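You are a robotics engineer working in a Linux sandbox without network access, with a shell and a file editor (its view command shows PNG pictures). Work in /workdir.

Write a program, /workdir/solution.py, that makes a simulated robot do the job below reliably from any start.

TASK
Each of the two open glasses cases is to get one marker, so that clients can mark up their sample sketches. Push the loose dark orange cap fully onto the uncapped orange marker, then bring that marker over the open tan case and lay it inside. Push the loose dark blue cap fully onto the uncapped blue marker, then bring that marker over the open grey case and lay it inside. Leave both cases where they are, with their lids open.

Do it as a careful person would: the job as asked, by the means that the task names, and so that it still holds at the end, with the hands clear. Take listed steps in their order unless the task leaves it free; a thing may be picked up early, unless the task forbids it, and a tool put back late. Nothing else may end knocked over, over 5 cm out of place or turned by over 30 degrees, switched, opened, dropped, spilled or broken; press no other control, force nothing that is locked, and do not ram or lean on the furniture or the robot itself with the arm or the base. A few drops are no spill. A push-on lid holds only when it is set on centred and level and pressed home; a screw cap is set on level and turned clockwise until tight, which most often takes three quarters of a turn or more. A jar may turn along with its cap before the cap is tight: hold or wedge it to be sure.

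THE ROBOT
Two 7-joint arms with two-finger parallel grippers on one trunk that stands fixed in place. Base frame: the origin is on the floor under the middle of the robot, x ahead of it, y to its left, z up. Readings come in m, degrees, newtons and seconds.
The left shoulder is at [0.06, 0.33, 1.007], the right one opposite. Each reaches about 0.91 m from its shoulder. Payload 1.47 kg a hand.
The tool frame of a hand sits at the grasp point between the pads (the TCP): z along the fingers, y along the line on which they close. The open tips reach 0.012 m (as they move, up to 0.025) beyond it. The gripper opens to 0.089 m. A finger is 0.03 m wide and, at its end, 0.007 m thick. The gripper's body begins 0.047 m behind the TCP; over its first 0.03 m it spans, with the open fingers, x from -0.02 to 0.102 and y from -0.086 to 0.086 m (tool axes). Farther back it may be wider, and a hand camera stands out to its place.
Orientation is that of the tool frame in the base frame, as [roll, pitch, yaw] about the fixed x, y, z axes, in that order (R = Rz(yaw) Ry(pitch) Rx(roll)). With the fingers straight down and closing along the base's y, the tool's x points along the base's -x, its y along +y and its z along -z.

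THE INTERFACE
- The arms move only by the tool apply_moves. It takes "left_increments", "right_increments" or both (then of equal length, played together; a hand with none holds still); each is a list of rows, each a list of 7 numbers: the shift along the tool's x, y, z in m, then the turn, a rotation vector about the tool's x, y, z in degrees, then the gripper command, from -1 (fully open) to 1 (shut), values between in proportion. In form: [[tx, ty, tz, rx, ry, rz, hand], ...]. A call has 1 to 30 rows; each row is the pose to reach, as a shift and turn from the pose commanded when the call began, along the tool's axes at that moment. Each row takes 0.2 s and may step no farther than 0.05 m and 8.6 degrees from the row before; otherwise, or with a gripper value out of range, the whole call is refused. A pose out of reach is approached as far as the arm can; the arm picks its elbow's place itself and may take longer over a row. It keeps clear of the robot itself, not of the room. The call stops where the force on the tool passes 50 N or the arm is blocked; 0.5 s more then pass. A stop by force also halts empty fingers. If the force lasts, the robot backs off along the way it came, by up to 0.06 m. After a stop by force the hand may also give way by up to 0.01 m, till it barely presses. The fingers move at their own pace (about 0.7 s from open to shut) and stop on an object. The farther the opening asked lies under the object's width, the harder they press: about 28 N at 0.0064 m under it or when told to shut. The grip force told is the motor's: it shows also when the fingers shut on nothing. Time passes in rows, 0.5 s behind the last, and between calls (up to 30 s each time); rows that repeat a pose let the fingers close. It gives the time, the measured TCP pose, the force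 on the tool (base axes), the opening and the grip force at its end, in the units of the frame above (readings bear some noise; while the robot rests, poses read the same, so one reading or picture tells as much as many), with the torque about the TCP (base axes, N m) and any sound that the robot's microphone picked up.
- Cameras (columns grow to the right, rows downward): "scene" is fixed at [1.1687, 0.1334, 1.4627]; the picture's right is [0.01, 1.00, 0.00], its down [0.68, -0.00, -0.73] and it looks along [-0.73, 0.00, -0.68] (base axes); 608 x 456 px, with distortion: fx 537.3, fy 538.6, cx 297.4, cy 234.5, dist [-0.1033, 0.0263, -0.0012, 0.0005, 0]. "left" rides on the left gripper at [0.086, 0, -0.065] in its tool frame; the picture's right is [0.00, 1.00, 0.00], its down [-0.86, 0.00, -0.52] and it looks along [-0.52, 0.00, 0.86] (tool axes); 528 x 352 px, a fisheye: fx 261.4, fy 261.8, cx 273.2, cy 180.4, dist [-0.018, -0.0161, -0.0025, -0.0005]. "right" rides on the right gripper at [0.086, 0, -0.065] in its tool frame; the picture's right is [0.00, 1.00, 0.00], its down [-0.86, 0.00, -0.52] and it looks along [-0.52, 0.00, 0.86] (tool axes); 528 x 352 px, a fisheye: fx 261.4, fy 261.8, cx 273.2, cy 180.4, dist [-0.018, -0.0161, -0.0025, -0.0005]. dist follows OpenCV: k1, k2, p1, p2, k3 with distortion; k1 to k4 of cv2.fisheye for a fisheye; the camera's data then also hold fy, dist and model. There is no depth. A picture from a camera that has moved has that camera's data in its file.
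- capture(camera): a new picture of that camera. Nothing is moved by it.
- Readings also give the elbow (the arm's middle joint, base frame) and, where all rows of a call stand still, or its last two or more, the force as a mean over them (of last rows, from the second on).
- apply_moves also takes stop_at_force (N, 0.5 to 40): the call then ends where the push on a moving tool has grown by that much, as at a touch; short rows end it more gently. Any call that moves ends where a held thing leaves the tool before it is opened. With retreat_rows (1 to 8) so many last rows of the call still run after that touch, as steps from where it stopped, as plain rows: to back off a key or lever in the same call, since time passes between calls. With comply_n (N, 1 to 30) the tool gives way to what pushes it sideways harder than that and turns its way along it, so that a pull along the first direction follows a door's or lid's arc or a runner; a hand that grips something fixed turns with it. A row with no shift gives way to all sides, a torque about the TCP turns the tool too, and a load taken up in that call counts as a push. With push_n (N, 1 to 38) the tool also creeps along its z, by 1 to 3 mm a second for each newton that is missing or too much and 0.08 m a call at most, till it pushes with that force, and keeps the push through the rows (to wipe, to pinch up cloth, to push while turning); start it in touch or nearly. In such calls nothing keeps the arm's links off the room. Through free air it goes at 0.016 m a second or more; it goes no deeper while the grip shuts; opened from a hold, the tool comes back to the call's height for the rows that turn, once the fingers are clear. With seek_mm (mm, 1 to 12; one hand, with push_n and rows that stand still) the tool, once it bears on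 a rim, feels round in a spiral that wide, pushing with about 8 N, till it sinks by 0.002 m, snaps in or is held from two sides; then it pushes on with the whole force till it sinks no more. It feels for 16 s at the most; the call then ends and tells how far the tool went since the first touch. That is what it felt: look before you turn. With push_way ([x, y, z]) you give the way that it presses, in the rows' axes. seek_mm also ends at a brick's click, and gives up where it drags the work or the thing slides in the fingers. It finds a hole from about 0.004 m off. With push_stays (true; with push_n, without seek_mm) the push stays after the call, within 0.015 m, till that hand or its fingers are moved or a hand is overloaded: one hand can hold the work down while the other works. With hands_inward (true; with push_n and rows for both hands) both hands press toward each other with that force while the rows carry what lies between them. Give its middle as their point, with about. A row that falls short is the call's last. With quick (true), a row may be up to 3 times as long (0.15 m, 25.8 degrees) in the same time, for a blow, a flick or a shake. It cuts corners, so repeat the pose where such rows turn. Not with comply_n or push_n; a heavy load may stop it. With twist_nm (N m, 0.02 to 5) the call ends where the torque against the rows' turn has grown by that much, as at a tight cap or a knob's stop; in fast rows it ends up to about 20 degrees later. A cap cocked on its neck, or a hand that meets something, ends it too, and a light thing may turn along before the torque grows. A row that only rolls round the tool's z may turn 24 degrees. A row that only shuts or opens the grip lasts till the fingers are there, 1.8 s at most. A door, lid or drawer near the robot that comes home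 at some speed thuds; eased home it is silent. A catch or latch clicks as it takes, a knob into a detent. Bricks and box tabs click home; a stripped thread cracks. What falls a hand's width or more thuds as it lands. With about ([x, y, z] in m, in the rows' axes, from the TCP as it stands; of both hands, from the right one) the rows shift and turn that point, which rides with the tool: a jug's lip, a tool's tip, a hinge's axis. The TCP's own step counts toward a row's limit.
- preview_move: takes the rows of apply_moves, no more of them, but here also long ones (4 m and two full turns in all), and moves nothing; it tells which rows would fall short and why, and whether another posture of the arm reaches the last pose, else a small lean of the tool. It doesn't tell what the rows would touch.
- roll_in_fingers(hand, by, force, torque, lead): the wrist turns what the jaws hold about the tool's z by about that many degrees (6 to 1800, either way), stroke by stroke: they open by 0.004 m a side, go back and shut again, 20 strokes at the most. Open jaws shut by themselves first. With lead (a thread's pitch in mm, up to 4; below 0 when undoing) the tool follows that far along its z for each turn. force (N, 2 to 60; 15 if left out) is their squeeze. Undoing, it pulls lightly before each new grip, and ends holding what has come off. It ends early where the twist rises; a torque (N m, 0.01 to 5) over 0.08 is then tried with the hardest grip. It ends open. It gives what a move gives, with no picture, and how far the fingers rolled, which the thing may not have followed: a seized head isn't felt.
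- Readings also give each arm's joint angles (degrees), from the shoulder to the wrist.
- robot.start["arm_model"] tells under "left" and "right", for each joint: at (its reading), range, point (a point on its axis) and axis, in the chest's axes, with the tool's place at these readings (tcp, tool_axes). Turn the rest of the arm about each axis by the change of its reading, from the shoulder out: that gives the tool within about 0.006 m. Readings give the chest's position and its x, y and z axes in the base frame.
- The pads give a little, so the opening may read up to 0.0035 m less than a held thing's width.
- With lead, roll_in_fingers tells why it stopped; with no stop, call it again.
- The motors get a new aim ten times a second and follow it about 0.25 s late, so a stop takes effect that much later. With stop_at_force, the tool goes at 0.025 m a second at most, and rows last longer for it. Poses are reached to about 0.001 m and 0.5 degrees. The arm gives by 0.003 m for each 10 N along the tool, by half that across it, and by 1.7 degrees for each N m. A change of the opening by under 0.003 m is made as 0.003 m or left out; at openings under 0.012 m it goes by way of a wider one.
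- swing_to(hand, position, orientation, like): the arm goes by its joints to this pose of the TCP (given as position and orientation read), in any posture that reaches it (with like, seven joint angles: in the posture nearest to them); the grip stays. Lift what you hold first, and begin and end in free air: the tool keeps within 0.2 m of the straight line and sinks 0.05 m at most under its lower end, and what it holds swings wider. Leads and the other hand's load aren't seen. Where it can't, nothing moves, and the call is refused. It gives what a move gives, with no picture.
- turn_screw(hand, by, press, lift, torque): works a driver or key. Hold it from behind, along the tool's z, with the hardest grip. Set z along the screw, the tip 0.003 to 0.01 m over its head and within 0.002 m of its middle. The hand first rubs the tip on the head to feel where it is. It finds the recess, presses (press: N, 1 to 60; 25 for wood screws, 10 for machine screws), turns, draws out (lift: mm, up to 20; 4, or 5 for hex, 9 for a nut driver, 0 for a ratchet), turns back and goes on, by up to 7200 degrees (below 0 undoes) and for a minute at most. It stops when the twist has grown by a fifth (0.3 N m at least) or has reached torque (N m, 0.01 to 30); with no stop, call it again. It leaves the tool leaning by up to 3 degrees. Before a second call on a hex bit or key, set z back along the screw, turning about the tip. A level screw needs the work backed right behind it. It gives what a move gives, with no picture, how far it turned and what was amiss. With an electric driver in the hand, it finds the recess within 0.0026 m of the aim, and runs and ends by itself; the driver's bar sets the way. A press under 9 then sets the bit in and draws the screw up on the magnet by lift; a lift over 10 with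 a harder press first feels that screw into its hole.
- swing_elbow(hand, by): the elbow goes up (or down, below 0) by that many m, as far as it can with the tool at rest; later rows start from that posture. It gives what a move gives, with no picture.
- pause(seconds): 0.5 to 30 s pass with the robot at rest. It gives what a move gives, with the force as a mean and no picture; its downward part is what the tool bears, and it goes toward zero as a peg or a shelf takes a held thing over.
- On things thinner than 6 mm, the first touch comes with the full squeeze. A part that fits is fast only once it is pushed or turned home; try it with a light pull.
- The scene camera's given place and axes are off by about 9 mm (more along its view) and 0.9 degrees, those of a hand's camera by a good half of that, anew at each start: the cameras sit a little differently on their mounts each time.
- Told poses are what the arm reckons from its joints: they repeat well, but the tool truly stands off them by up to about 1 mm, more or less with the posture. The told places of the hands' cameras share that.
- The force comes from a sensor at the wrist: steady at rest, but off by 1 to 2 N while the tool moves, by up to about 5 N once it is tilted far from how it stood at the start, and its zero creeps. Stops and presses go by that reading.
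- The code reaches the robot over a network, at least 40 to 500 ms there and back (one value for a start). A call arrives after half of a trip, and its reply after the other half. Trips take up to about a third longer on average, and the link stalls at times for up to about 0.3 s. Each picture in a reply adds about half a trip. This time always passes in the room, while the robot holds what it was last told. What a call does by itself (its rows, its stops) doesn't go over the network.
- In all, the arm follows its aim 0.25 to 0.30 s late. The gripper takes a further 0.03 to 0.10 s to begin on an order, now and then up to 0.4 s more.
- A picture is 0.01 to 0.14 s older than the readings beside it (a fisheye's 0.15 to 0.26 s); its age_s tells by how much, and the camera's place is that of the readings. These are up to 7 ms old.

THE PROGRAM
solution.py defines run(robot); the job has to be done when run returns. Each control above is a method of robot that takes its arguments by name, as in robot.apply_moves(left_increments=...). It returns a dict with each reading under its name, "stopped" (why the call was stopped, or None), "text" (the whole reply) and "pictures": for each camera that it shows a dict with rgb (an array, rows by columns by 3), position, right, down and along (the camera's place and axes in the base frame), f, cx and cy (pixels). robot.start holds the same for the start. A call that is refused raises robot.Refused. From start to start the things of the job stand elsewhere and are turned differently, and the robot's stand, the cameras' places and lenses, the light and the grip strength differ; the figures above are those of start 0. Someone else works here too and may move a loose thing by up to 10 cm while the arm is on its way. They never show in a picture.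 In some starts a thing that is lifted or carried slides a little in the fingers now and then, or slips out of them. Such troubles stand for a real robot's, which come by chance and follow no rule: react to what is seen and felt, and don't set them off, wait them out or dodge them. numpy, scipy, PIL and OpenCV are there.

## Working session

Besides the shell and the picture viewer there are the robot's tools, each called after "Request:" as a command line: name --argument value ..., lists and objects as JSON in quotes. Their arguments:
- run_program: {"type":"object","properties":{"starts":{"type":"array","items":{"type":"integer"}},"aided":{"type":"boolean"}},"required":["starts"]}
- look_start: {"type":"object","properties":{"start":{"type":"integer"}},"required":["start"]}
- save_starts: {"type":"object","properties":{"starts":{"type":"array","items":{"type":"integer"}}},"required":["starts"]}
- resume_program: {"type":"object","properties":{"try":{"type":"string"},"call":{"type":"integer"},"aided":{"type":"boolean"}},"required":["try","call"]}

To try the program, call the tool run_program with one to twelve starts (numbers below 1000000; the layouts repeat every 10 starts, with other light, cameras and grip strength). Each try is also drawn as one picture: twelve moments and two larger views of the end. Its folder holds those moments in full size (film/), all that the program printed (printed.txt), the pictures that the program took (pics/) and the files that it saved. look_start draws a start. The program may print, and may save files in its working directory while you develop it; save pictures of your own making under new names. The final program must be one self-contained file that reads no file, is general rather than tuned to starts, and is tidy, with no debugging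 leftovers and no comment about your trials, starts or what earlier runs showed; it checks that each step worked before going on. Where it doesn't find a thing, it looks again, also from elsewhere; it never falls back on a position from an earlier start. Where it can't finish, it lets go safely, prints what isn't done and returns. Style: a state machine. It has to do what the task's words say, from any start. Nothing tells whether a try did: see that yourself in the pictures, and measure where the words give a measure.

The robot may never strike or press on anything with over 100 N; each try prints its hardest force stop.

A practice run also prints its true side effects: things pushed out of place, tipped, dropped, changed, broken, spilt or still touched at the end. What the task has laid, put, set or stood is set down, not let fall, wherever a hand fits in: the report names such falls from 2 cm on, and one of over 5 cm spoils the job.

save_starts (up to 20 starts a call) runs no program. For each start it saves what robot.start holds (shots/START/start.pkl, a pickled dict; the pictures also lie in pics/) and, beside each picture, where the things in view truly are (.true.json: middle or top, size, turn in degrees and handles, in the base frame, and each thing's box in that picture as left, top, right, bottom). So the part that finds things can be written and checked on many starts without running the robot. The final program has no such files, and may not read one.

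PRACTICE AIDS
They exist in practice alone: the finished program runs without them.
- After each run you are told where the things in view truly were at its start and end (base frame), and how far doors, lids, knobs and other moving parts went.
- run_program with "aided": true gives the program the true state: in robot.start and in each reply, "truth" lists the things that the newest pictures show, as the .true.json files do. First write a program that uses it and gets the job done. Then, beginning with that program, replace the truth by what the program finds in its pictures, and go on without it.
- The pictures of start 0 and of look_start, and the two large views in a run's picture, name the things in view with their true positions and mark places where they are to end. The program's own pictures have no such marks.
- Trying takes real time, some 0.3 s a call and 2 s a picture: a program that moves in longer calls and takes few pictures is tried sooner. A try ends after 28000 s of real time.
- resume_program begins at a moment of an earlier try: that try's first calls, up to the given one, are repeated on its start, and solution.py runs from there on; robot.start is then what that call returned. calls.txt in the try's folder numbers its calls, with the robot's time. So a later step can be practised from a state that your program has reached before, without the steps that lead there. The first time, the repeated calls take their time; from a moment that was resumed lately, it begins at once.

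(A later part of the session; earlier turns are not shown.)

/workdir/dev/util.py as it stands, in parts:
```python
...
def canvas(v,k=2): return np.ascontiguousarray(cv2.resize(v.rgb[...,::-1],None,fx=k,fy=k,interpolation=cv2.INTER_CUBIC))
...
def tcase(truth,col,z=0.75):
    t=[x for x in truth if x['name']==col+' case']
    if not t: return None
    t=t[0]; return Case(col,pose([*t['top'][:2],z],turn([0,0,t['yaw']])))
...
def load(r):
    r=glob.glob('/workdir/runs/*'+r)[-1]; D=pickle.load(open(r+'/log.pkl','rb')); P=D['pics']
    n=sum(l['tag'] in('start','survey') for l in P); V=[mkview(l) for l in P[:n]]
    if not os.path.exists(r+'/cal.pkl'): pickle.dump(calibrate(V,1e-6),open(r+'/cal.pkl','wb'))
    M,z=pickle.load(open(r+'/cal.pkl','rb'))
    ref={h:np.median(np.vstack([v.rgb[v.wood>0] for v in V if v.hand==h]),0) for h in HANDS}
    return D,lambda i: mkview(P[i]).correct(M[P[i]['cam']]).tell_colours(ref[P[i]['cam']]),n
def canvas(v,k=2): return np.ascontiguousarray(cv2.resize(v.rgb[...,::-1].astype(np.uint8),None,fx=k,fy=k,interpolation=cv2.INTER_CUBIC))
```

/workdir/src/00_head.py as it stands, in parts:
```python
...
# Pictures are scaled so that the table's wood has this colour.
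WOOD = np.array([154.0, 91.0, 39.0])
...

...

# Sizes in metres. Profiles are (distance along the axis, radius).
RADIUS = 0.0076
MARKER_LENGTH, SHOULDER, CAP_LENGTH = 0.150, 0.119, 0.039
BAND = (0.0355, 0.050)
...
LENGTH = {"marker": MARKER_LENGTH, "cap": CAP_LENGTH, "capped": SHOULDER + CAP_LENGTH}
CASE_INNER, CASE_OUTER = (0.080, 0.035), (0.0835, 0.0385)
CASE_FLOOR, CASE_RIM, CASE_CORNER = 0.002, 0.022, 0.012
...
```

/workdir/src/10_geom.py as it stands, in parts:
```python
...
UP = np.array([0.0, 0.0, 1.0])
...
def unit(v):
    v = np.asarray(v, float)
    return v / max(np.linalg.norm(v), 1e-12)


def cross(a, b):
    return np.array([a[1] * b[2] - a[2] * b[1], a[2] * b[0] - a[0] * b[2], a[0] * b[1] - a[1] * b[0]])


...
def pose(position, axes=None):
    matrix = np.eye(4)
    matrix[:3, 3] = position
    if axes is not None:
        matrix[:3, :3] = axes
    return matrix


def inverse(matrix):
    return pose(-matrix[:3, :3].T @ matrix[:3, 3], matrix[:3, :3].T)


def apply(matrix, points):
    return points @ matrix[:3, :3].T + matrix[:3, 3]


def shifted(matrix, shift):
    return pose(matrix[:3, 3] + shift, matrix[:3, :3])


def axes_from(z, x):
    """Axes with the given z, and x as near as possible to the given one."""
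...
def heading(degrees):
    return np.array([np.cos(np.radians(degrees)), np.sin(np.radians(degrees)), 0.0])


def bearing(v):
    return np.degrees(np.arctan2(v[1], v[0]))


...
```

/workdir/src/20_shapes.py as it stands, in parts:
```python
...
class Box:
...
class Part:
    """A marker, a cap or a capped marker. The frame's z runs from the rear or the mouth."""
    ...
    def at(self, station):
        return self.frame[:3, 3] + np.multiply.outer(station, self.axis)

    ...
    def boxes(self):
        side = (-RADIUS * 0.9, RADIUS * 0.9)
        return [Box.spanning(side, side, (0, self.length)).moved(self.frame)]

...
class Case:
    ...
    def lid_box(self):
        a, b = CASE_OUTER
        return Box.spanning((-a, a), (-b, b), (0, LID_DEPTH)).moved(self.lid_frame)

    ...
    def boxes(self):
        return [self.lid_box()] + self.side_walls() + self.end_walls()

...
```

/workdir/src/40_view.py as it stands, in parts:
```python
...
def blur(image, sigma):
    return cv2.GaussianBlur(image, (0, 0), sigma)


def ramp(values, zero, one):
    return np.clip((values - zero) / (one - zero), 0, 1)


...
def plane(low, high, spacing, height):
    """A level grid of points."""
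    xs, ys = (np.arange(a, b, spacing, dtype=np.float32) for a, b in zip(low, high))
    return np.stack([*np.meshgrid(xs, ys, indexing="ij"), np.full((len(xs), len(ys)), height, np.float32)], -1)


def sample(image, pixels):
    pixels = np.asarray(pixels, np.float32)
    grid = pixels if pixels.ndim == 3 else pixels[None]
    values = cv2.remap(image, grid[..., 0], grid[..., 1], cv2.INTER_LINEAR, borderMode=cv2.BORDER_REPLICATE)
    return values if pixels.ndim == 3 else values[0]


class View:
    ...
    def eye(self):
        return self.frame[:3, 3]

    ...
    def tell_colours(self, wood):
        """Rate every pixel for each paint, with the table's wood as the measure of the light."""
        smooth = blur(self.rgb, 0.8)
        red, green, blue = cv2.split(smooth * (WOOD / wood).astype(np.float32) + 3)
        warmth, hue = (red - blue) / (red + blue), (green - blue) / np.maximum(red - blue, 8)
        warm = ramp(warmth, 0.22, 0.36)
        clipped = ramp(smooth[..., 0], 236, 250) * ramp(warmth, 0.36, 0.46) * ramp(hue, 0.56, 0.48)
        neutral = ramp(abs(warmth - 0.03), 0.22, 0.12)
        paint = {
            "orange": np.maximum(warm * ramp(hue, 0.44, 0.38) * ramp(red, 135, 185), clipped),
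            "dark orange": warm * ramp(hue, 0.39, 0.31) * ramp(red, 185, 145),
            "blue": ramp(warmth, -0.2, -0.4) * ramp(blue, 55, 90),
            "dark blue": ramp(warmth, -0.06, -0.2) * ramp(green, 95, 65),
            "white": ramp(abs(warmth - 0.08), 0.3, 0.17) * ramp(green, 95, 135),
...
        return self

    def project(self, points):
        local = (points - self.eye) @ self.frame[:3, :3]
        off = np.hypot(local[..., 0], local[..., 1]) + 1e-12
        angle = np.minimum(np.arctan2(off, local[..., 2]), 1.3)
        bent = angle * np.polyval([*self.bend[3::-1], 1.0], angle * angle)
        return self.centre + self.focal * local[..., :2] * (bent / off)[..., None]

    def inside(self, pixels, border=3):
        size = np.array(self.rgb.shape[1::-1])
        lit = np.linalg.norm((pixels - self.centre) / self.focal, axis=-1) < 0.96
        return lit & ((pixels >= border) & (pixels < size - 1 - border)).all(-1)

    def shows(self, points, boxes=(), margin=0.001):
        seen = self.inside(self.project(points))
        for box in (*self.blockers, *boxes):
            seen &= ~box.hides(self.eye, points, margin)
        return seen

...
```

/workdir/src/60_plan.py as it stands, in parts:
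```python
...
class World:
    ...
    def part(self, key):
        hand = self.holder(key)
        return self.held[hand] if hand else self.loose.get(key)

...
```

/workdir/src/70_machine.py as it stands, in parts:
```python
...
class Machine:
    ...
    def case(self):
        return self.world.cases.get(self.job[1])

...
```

View /workdir/dev/a.png

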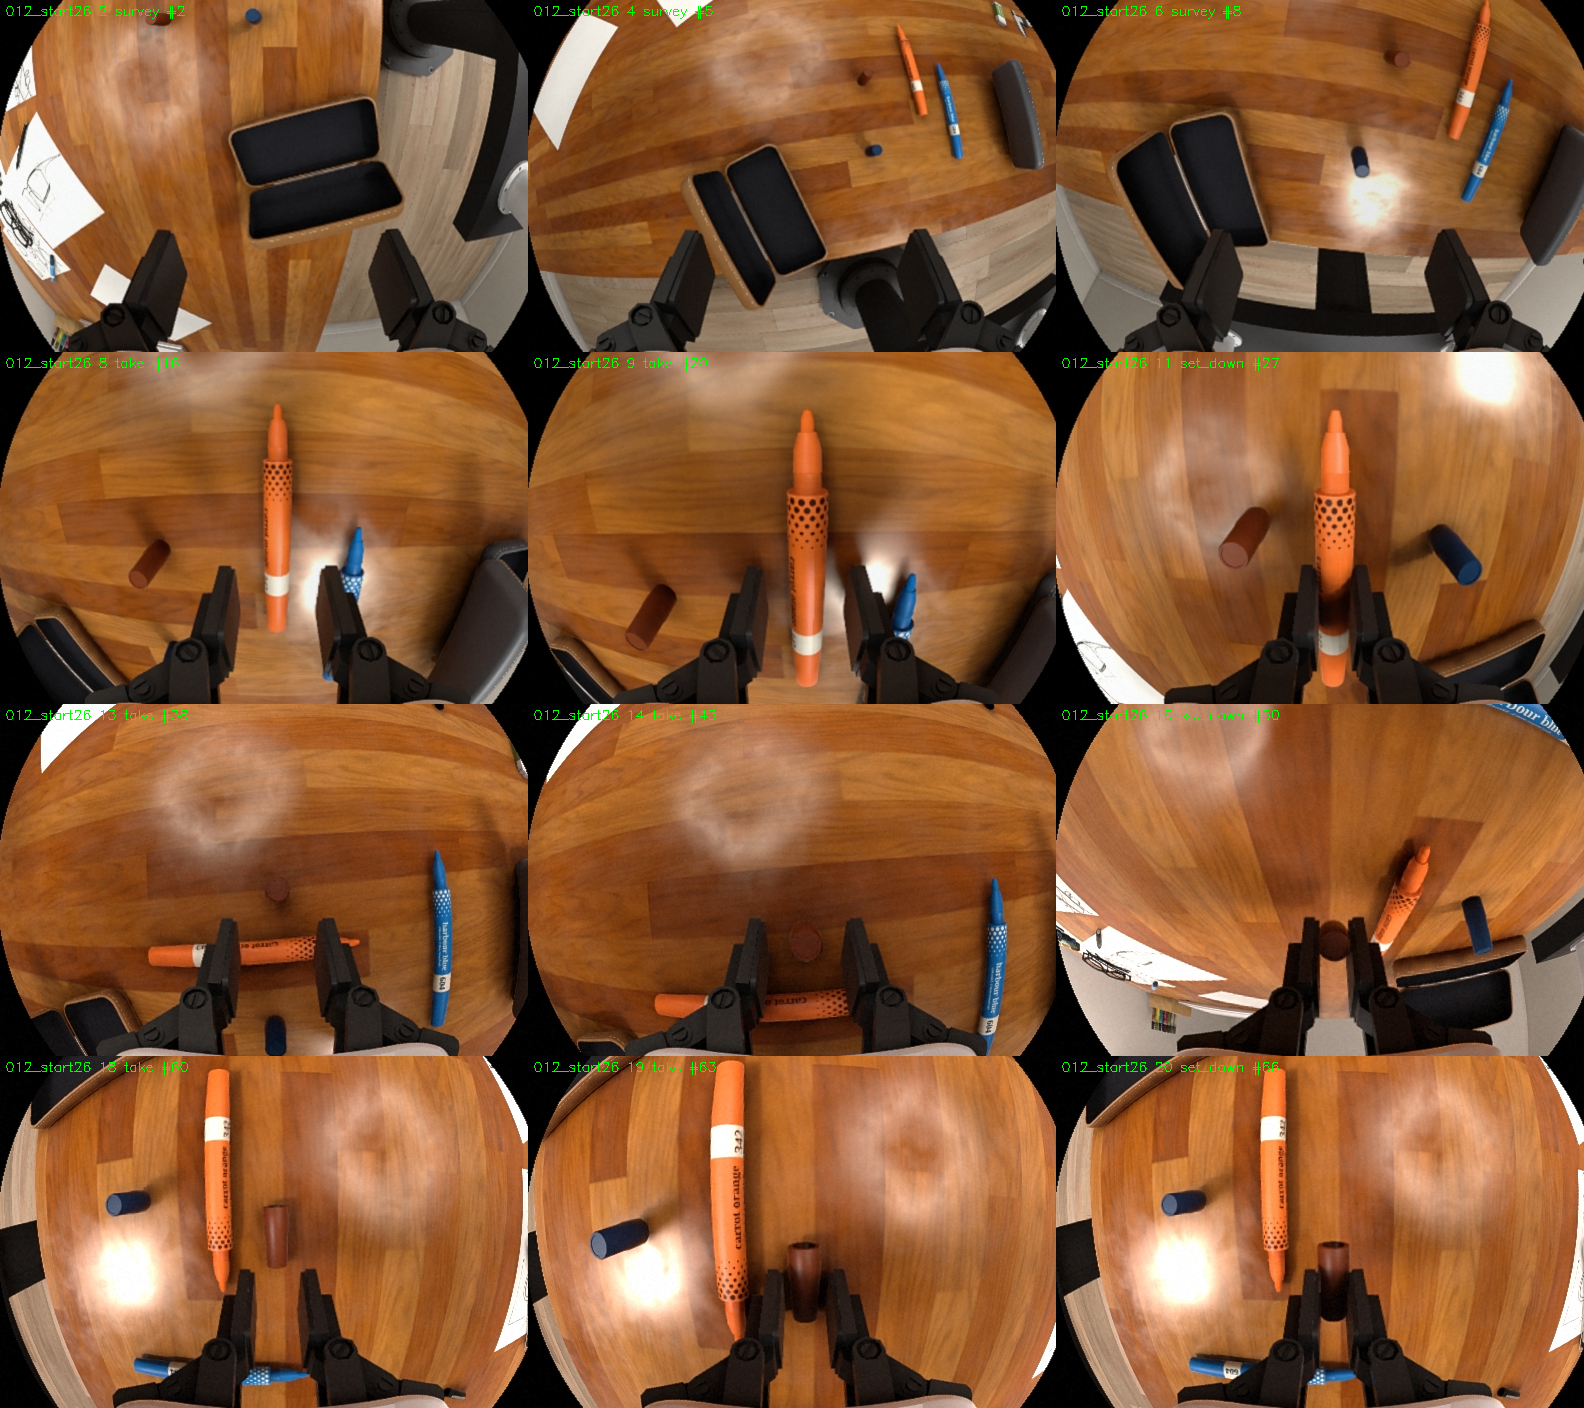

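```bash
cd /workdir && cat > src/45_fit.py <<'E'


# ---------------------------------------------------------------- outlines

def ring_edges(points, outward, face, eye, flat=False, hollow=False):
    """The visible points of a rim between a side and an end face, and the way out across each."""
    rays = points - eye
    face_seen, side_seen = rays @ face < 0, (rays * outward).sum(1) < 0
    seen = side_seen if flat else face_seen if hollow else face_seen | side_seen
    across = np.cross(np.cross(face, outward), rays)
    across /= np.linalg.norm(across, axis=1)[:, None] + 1e-12
    out = face if flat else outward if hollow else face + outward
    return points[seen], (across * np.sign((across * out).sum(1))[:, None])[seen]


def paint_at(part, station):
    if part.kind == "cap" or (part.kind == "capped" and station > SHOULDER):
        return "dark " + part.colour
    return "white" if BAND[0] < station < BAND[1] else part.colour


def part_edges(part, eye):
    """Groups of (points, ways out, paint within) along a part's edges, in its own frame."""
    profile, facing = part.profile(), bearing(eye)
    breaks = sorted({*profile[:, 0], *(BAND if part.kind != "cap" else ())})
    for low, high in zip(breaks, breaks[1:]):
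        first, last = np.interp([low + 1e-6, high - 1e-6], *profile.T)
        slope, count = (last - first) / (high - low), int((high - low) / 0.004) + 1
        stations = (np.arange(count) + 0.5) / count * (high - low)
        cosine = (first + slope * (eye[2] - low)) / (np.hypot(*eye[:2]) + 1e-9)
        for side in (1, -1) if abs(cosine) < 1 else ():
            radial = heading(facing + side * np.degrees(np.arccos(cosine)))
            yield (np.outer(first + slope * stations, radial) + np.outer(low + stations, UP),
                   np.tile(unit(radial - slope * UP), (count, 1)), paint_at(part, low + stations[0]))
    rings = [(0.0, profile[0, 1], -1, False), (part.length, profile[-1, 1], 1, False)]
    if part.kind != "cap":
        rings += [(BAND[0], RADIUS, -1, True), (BAND[1], RADIUS, 1, True)]
        rings += [(SHOULDER, RADIUS, 1, False) if part.kind == "marker" else (SHOULDER, RADIUS, -1, True)]
    for station, radius, way, flat in rings:
        angles = np.arange(0, 360, 20 if radius > 0.003 else 60) + facing
        radial = np.array([heading(a) for a in angles])
        yield *ring_edges(radial * radius + UP * station, radial, UP * way, eye, flat), paint_at(part, station - way * 0.001)


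@lru_cache(maxsize=None)
def rounded(half, corner):
    """Points round a rectangle with round corners, and the way out at each."""
    a, b = np.subtract(half, corner)
    spots = [((x, side * b), 90 * side) for x in np.linspace(-a, a, 14) for side in (1, -1)]
    spots += [((side * a, y), 90 - 90 * side) for y in np.linspace(-b, b, 9) for side in (1, -1)]
    spots += [(np.sign(heading(angle)[:2]) * (a, b), angle) for angle in range(45, 360, 90)]
    outward = np.array([heading(angle) for _, angle in spots])
    return np.array([(*xy, 0.0) for xy, _ in spots]) + corner * outward, outward


def case_edges(case, eye):
    """Groups of (points, ways out, paint within) along the rims of tray and lid, in the case's frame."""
    lid = inverse(case.frame) @ case.lid_frame
    wall = CASE_OUTER[0] - CASE_INNER[0]
    for frame, face in ((pose(UP * CASE_RIM), UP), (lid, -UP)):
        for half, corner, paint in ((CASE_INNER, CASE_CORNER, "lining"), (CASE_OUTER, CASE_CORNER + wall, None)):
            points, outward = rounded(half, corner)
            points, across = ring_edges(points, outward, face, apply(inverse(frame), eye), hollow=bool(paint))
            yield apply(frame, points), across @ frame[:3, :3].T, paint


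def patches(thing, eye):
    """Points that a thing covers as seen from the eye, and the paint expected at each."""
    if isinstance(thing, Case):
        grid = plane((-0.07, -0.024), (0.071, 0.025), 0.016, 0.0).reshape(-1, 3)
        frames = [shifted(thing.frame, UP * CASE_RIM)]
        frames += [thing.lid_frame] if apply(inverse(thing.lid_frame), eye)[2] < -0.02 else []
        points = np.vstack([apply(frame, grid) for frame in frames])
        return points, ["lining"] * len(points)
    stations = np.arange(0.004, thing.length - 0.003, 0.004)
    axis = thing.at(stations)
    aside = unit(cross(thing.axis, thing.middle - eye)) * 0.003
    points = np.vstack([axis + aside, axis - aside])
    rays = eye - points
    return (points + rays * (RADIUS / np.linalg.norm(rays, axis=1))[:, None],
            [paint_at(thing, station) for station in stations] * 2)


@dataclass
class Edges:
    """Points on a thing's edges; per point the size of a pixel and how much like an edge each offset looks."""
    points: np.ndarray
    across: np.ndarray
    pixel: np.ndarray
    response: np.ndarray


def self_hiding(thing, eye):
    behind_lid = isinstance(thing, Case) and apply(inverse(thing.lid_frame), eye)[2] > 0
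    if not behind_lid:
        return []
    lid = thing.lid_box()
    return [Box(lid.frame, lid.half - 0.004)]


def measure(thing, views, boxes, reach):
    """Look across the thing's edges in every view, this many pixels to either side."""
    offsets, found = np.arange(-reach - 3, reach + 4), []
    for view in views:
        groups = list((case_edges if isinstance(thing, Case) else part_edges)(thing, apply(inverse(thing.frame), view.eye)))
        points = apply(thing.frame, np.vstack([group[0] for group in groups]))
        across = np.vstack([group[1] for group in groups]) @ thing.frame[:3, :3].T
        paints = np.array([PAINTS.index(paint) for group, _, paint in groups for _ in group])
        seen = view.shows(points, boxes + self_hiding(thing, view.eye))
        if not seen.any():
            continue
        points, across, paints = points[seen], across[seen], paints[seen]
        pixel = np.linalg.norm(points - view.eye, axis=1) / view.focal[0]
        pixels = view.project(points[:, None] + across[:, None] * (pixel[:, None] * offsets)[..., None])
        tones = sample(view.tone, pixels)
        change = np.linalg.norm(tones[:, 4:-2] - tones[:, 2:-4], axis=-1)
        crest = (change / (cv2.dilate(change, np.ones((1, 5))) + 1e-6)) ** 4
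        paint = np.take_along_axis(sample(view.paint, pixels), paints[:, None, None], 2)[..., 0]
        within = np.maximum(paint[:, :-6], paint[:, 1:-5])
        response = crest * change ** 2 / (change ** 2 + EDGE_CONTRAST ** 2) * (0.35 + 0.65 * within)
        found.append((points, across, pixel, response * view.inside(pixels[:, 3:-3])))
    return Edges(*map(np.concatenate, zip(*found))) if found else None


def motion(thing, twist):
    return pose(thing.middle + twist[:3], Rotation.from_rotvec(twist[3:]).as_matrix()) @ pose(-thing.middle)


def fit(thing, views, boxes, freedom):
    """Move the thing, by about the twists in the rows of freedom at most, till its edges lie on those seen."""
    moved, dice = np.zeros(len(freedom)), np.random.default_rng(0)
    for spread in (1.0, 0.4, 0.15, None, None):
        nearest = min(np.linalg.norm(thing.middle - view.eye) / view.focal[0] for view in views)
        span = np.linalg.norm(freedom[:, :3], axis=1).max() / nearest
        reach = int(np.clip(2.5 * span * spread, 4, 70)) if spread else 3
        edges = measure(thing, views, boxes, reach)
        if edges is None:
            break
        levers = np.hstack([edges.across, np.cross(edges.points - thing.middle, edges.across)])
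        slopes = levers @ freedom.T / edges.pixel[:, None]
        if spread:
            trials = np.vstack([0 * moved, dice.uniform(-1.5, 1.5, (1500, len(moved))) * spread])
            width = max(0.09 * span * spread, 0.6)
            smooth = cv2.GaussianBlur(edges.response.astype(np.float32), (2 * int(3 * width) + 1, 1), width)
            columns = np.clip(np.rint(trials @ slopes.T).astype(int) + reach, 0, 2 * reach)
            gains = smooth[np.arange(len(slopes)), columns].sum(1) * width
            step = trials[np.argmax(gains - FIT_STIFFNESS * ((moved + trials) ** 2).sum(1))]
        else:
            offsets = np.arange(-reach, reach + 1)
            weights = (edges.response * np.exp(-offsets ** 2 / 4.5)) ** 2
            weight = weights.sum(1)
            error = weights @ offsets / (weight + 1e-6)
            normal = slopes.T @ (slopes * weight[:, None]) + 4 * np.eye(len(moved))
            step = np.linalg.solve(normal, slopes.T @ (weight * error) - 4 * moved)
        thing, moved = thing.moved(motion(thing, step @ freedom)), moved + step
    return thing


@dataclass
class Match:
    """How well a thing agrees with the views: the share of it in sight, and how its edges and paint fit."""
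    thing: object
    shown: float
    edges: float
    paint: float

    @property
    def quality(self):
        return self.edges * self.paint


def judge(thing, views, boxes):
    shown, paints = 0.0, []
    for view in views:
        points, names = patches(thing, view.eye)
        seen = view.shows(points, boxes + self_hiding(thing, view.eye))
        shown = max(shown, seen.mean())
        values = sample(view.paint, view.project(points))[np.arange(len(points)), [PAINTS.index(n) for n in names]]
        paints += list(values[seen])
    edges = measure(thing, views, boxes, 1)
    if edges is None or not paints:
        return Match(thing, 0.0, 0.0, 0.0)
    return Match(thing, shown, (edges.response * (0.8, 1, 0.8)).max(1).mean(), np.mean(paints))
E
python3 - <<'E'
import re
p='/workdir/src/40_view.py'; s=open(p).read()
s=s.replace('''        self.paint = {
            "orange"''','''        paint = {
            "orange"''').replace('''            "lining": neutral * ramp(red, 62, 40)}
        self.warmth, self.tone = warmth, np.sqrt(blur(self.rgb, 0.6) + 4)
''','''            "lining": neutral * ramp(red, 62, 40),
            None: np.ones_like(red)}
        self.paint = np.stack([paint[name] for name in PAINTS], -1).astype(np.float32)
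        self.warmth, self.tone = warmth, np.sqrt(blur(self.rgb, 0.6) + 4) @ TONE_AXES
''')
open(p,'w').write(s)
p='/workdir/src/00_head.py'; s=open(p).read()
s=s.replace('''WOOD = np.array([154.0, 91.0, 39.0])
''','''WOOD = np.array([154.0, 91.0, 39.0])
PAINTS = ("orange", "dark orange", "blue", "dark blue", "white", "lining", None)

# Edges are sought in brightness and, weighted more, in two colour differences.
TONE_AXES = np.array([[0.33, 0.33, 0.33], [1.0, -1.0, 0.0], [0.0, 0.8, -0.8]], np.float32).T
EDGE_CONTRAST, FIT_STIFFNESS = 0.5, 0.3
''')
open(p,'w').write(s)
E
cat > dev/truthparts.py <<'E'
NAMES={'orange':'carrot orange marker','blue':'harbour blue marker'}
def truth_things(l):
    """things from the truth (centres) and the stub's belief (axes)"""
    tr={t['name']:t for t in l['truth']}; out={}
    for c in('tan','grey'):
        if c+' case' in tr: out[c,'case']=tcase(l['truth'],c)
    B=l['belief'] or dict(held={},loose={})
    held={(p[1],'cap' if p[0]=='cap' else 'marker'):h for h,p in B['held'].items() if p}
    for c,n in NAMES.items():
        m,k=tr.get(n),tr.get(n+' cap')
        capped=m and k and np.linalg.norm(np.subtract(m['centre'],k['centre']))<0.0645 and abs(m['centre'][2]-k['centre'][2])<0.011 and k['tilt']>20
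        bel=B['loose'].get((c,'marker')) or next((p for p in B['held'].values() if p and p[1]==c and p[0]!='cap'),None)
        if bel and bel[0]=='capped' and not k: continue
        for kind,t in(('marker',m),('cap',k)):
            if not t or (c,kind) in held or (capped and (kind=='cap')) or (kind=='cap' and bel and bel[0]=='capped'): continue
            ax=UP if t['tilt']<20 else heading(t['yaw']+90)
            old=B['loose'].get((c,kind))
            if old and t['tilt']>20 and old[2][:3,2]@ax<-0.7: ax=-ax
            if capped: ax=unit(np.subtract(k['centre'],m['centre']))
            out[c,kind]=Part('capped' if capped else kind,c,pose(np.array(t['centre'])-ax*LENGTH[kind]/2,axes_from(ax,[0,1,0])))
    return out,{h:Part(*p) for h,p in B['held'].items() if p}
def draw(im,v,th,boxes,k=2,col=(0,255,0)):
    e=measure(th,[v],boxes,1)
    if e is None: return
    for u,r in zip(v.project(e.points),e.response.max(1)):
        cv2.circle(im,tuple(int(round(x*16)) for x in (u+0.5)*k-0.5),14,col if r>0.4 else (255,0,255),-1,cv2.LINE_AA,4)
E
cat > dev/f1.py <<'E'
exec(open('dev/util.py').read()); exec(open('dev/truthparts.py').read())
ims=[]
for a in sys.argv[1:]:
    r,idx=a.split(':'); D,get,n=load(r)
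    for i in map(int,idx.split(',')):
        l=D['pics'][i]; v=get(i); T,H=truth_things(l); im=canvas(v,2)
        for k,th in T.items():
            bx=[b for kk,o in T.items() if kk!=k for b in o.boxes()]+[b for h,p in H.items() for b in p.moved(l['T'][h]).boxes()]
            draw(im,v,th,bx); m=judge(th,[v],bx); print(i,k,'%.2f e %.2f p %.2f'%(m.shown,m.edges,m.paint))
        ims.append(im)
cv2.imwrite('dev/a.png',grid(ims,2))
E
python3 dev/f1.py 012_start26:4,13,18,3
```

```text
4 ('tan', 'case') 1.00 e 0.84 p 1.00
4 ('grey', 'case') 0.00 e 0.00 p 0.00
4 ('orange', 'marker') 1.00 e 0.72 p 0.87
4 ('orange', 'cap') 1.00 e 0.69 p 1.00
4 ('blue', 'marker') 1.00 e 0.72 p 0.80
4 ('blue', 'cap') 1.00 e 0.67 p 0.61
13 ('tan', 'case') 0.11 e 0.83 p 0.93
13 ('grey', 'case') 0.00 e 0.00 p 0.00
13 ('orange', 'marker') 0.56 e 0.50 p 0.61
13 ('orange', 'cap') 1.00 e 0.48 p 1.00
13 ('blue', 'marker') 1.00 e 0.70 p 0.81
13 ('blue', 'cap') 1.00 e 0.61 p 0.98
18 ('tan', 'case') 0.01 e 0.73 p 1.00
18 ('orange', 'marker') 0.99 e 0.15 p 0.28
18 ('blue', 'marker') 0.44 e 0.61 p 0.68
18 ('blue', 'cap') 1.00 e 0.44 p 0.78
3 ('tan', 'case') 0.00 e 0.00 p 0.00
3 ('grey', 'case') 1.00 e 0.74 p 1.00
3 ('orange', 'marker') 0.00 e 0.00 p 0.00
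3 ('orange', 'cap') 0.00 e 0.00 p 0.00
3 ('blue', 'marker') 0.00 e 0.00 p 0.00
3 ('blue', 'cap') 0.00 e 0.00 p 0.00
```

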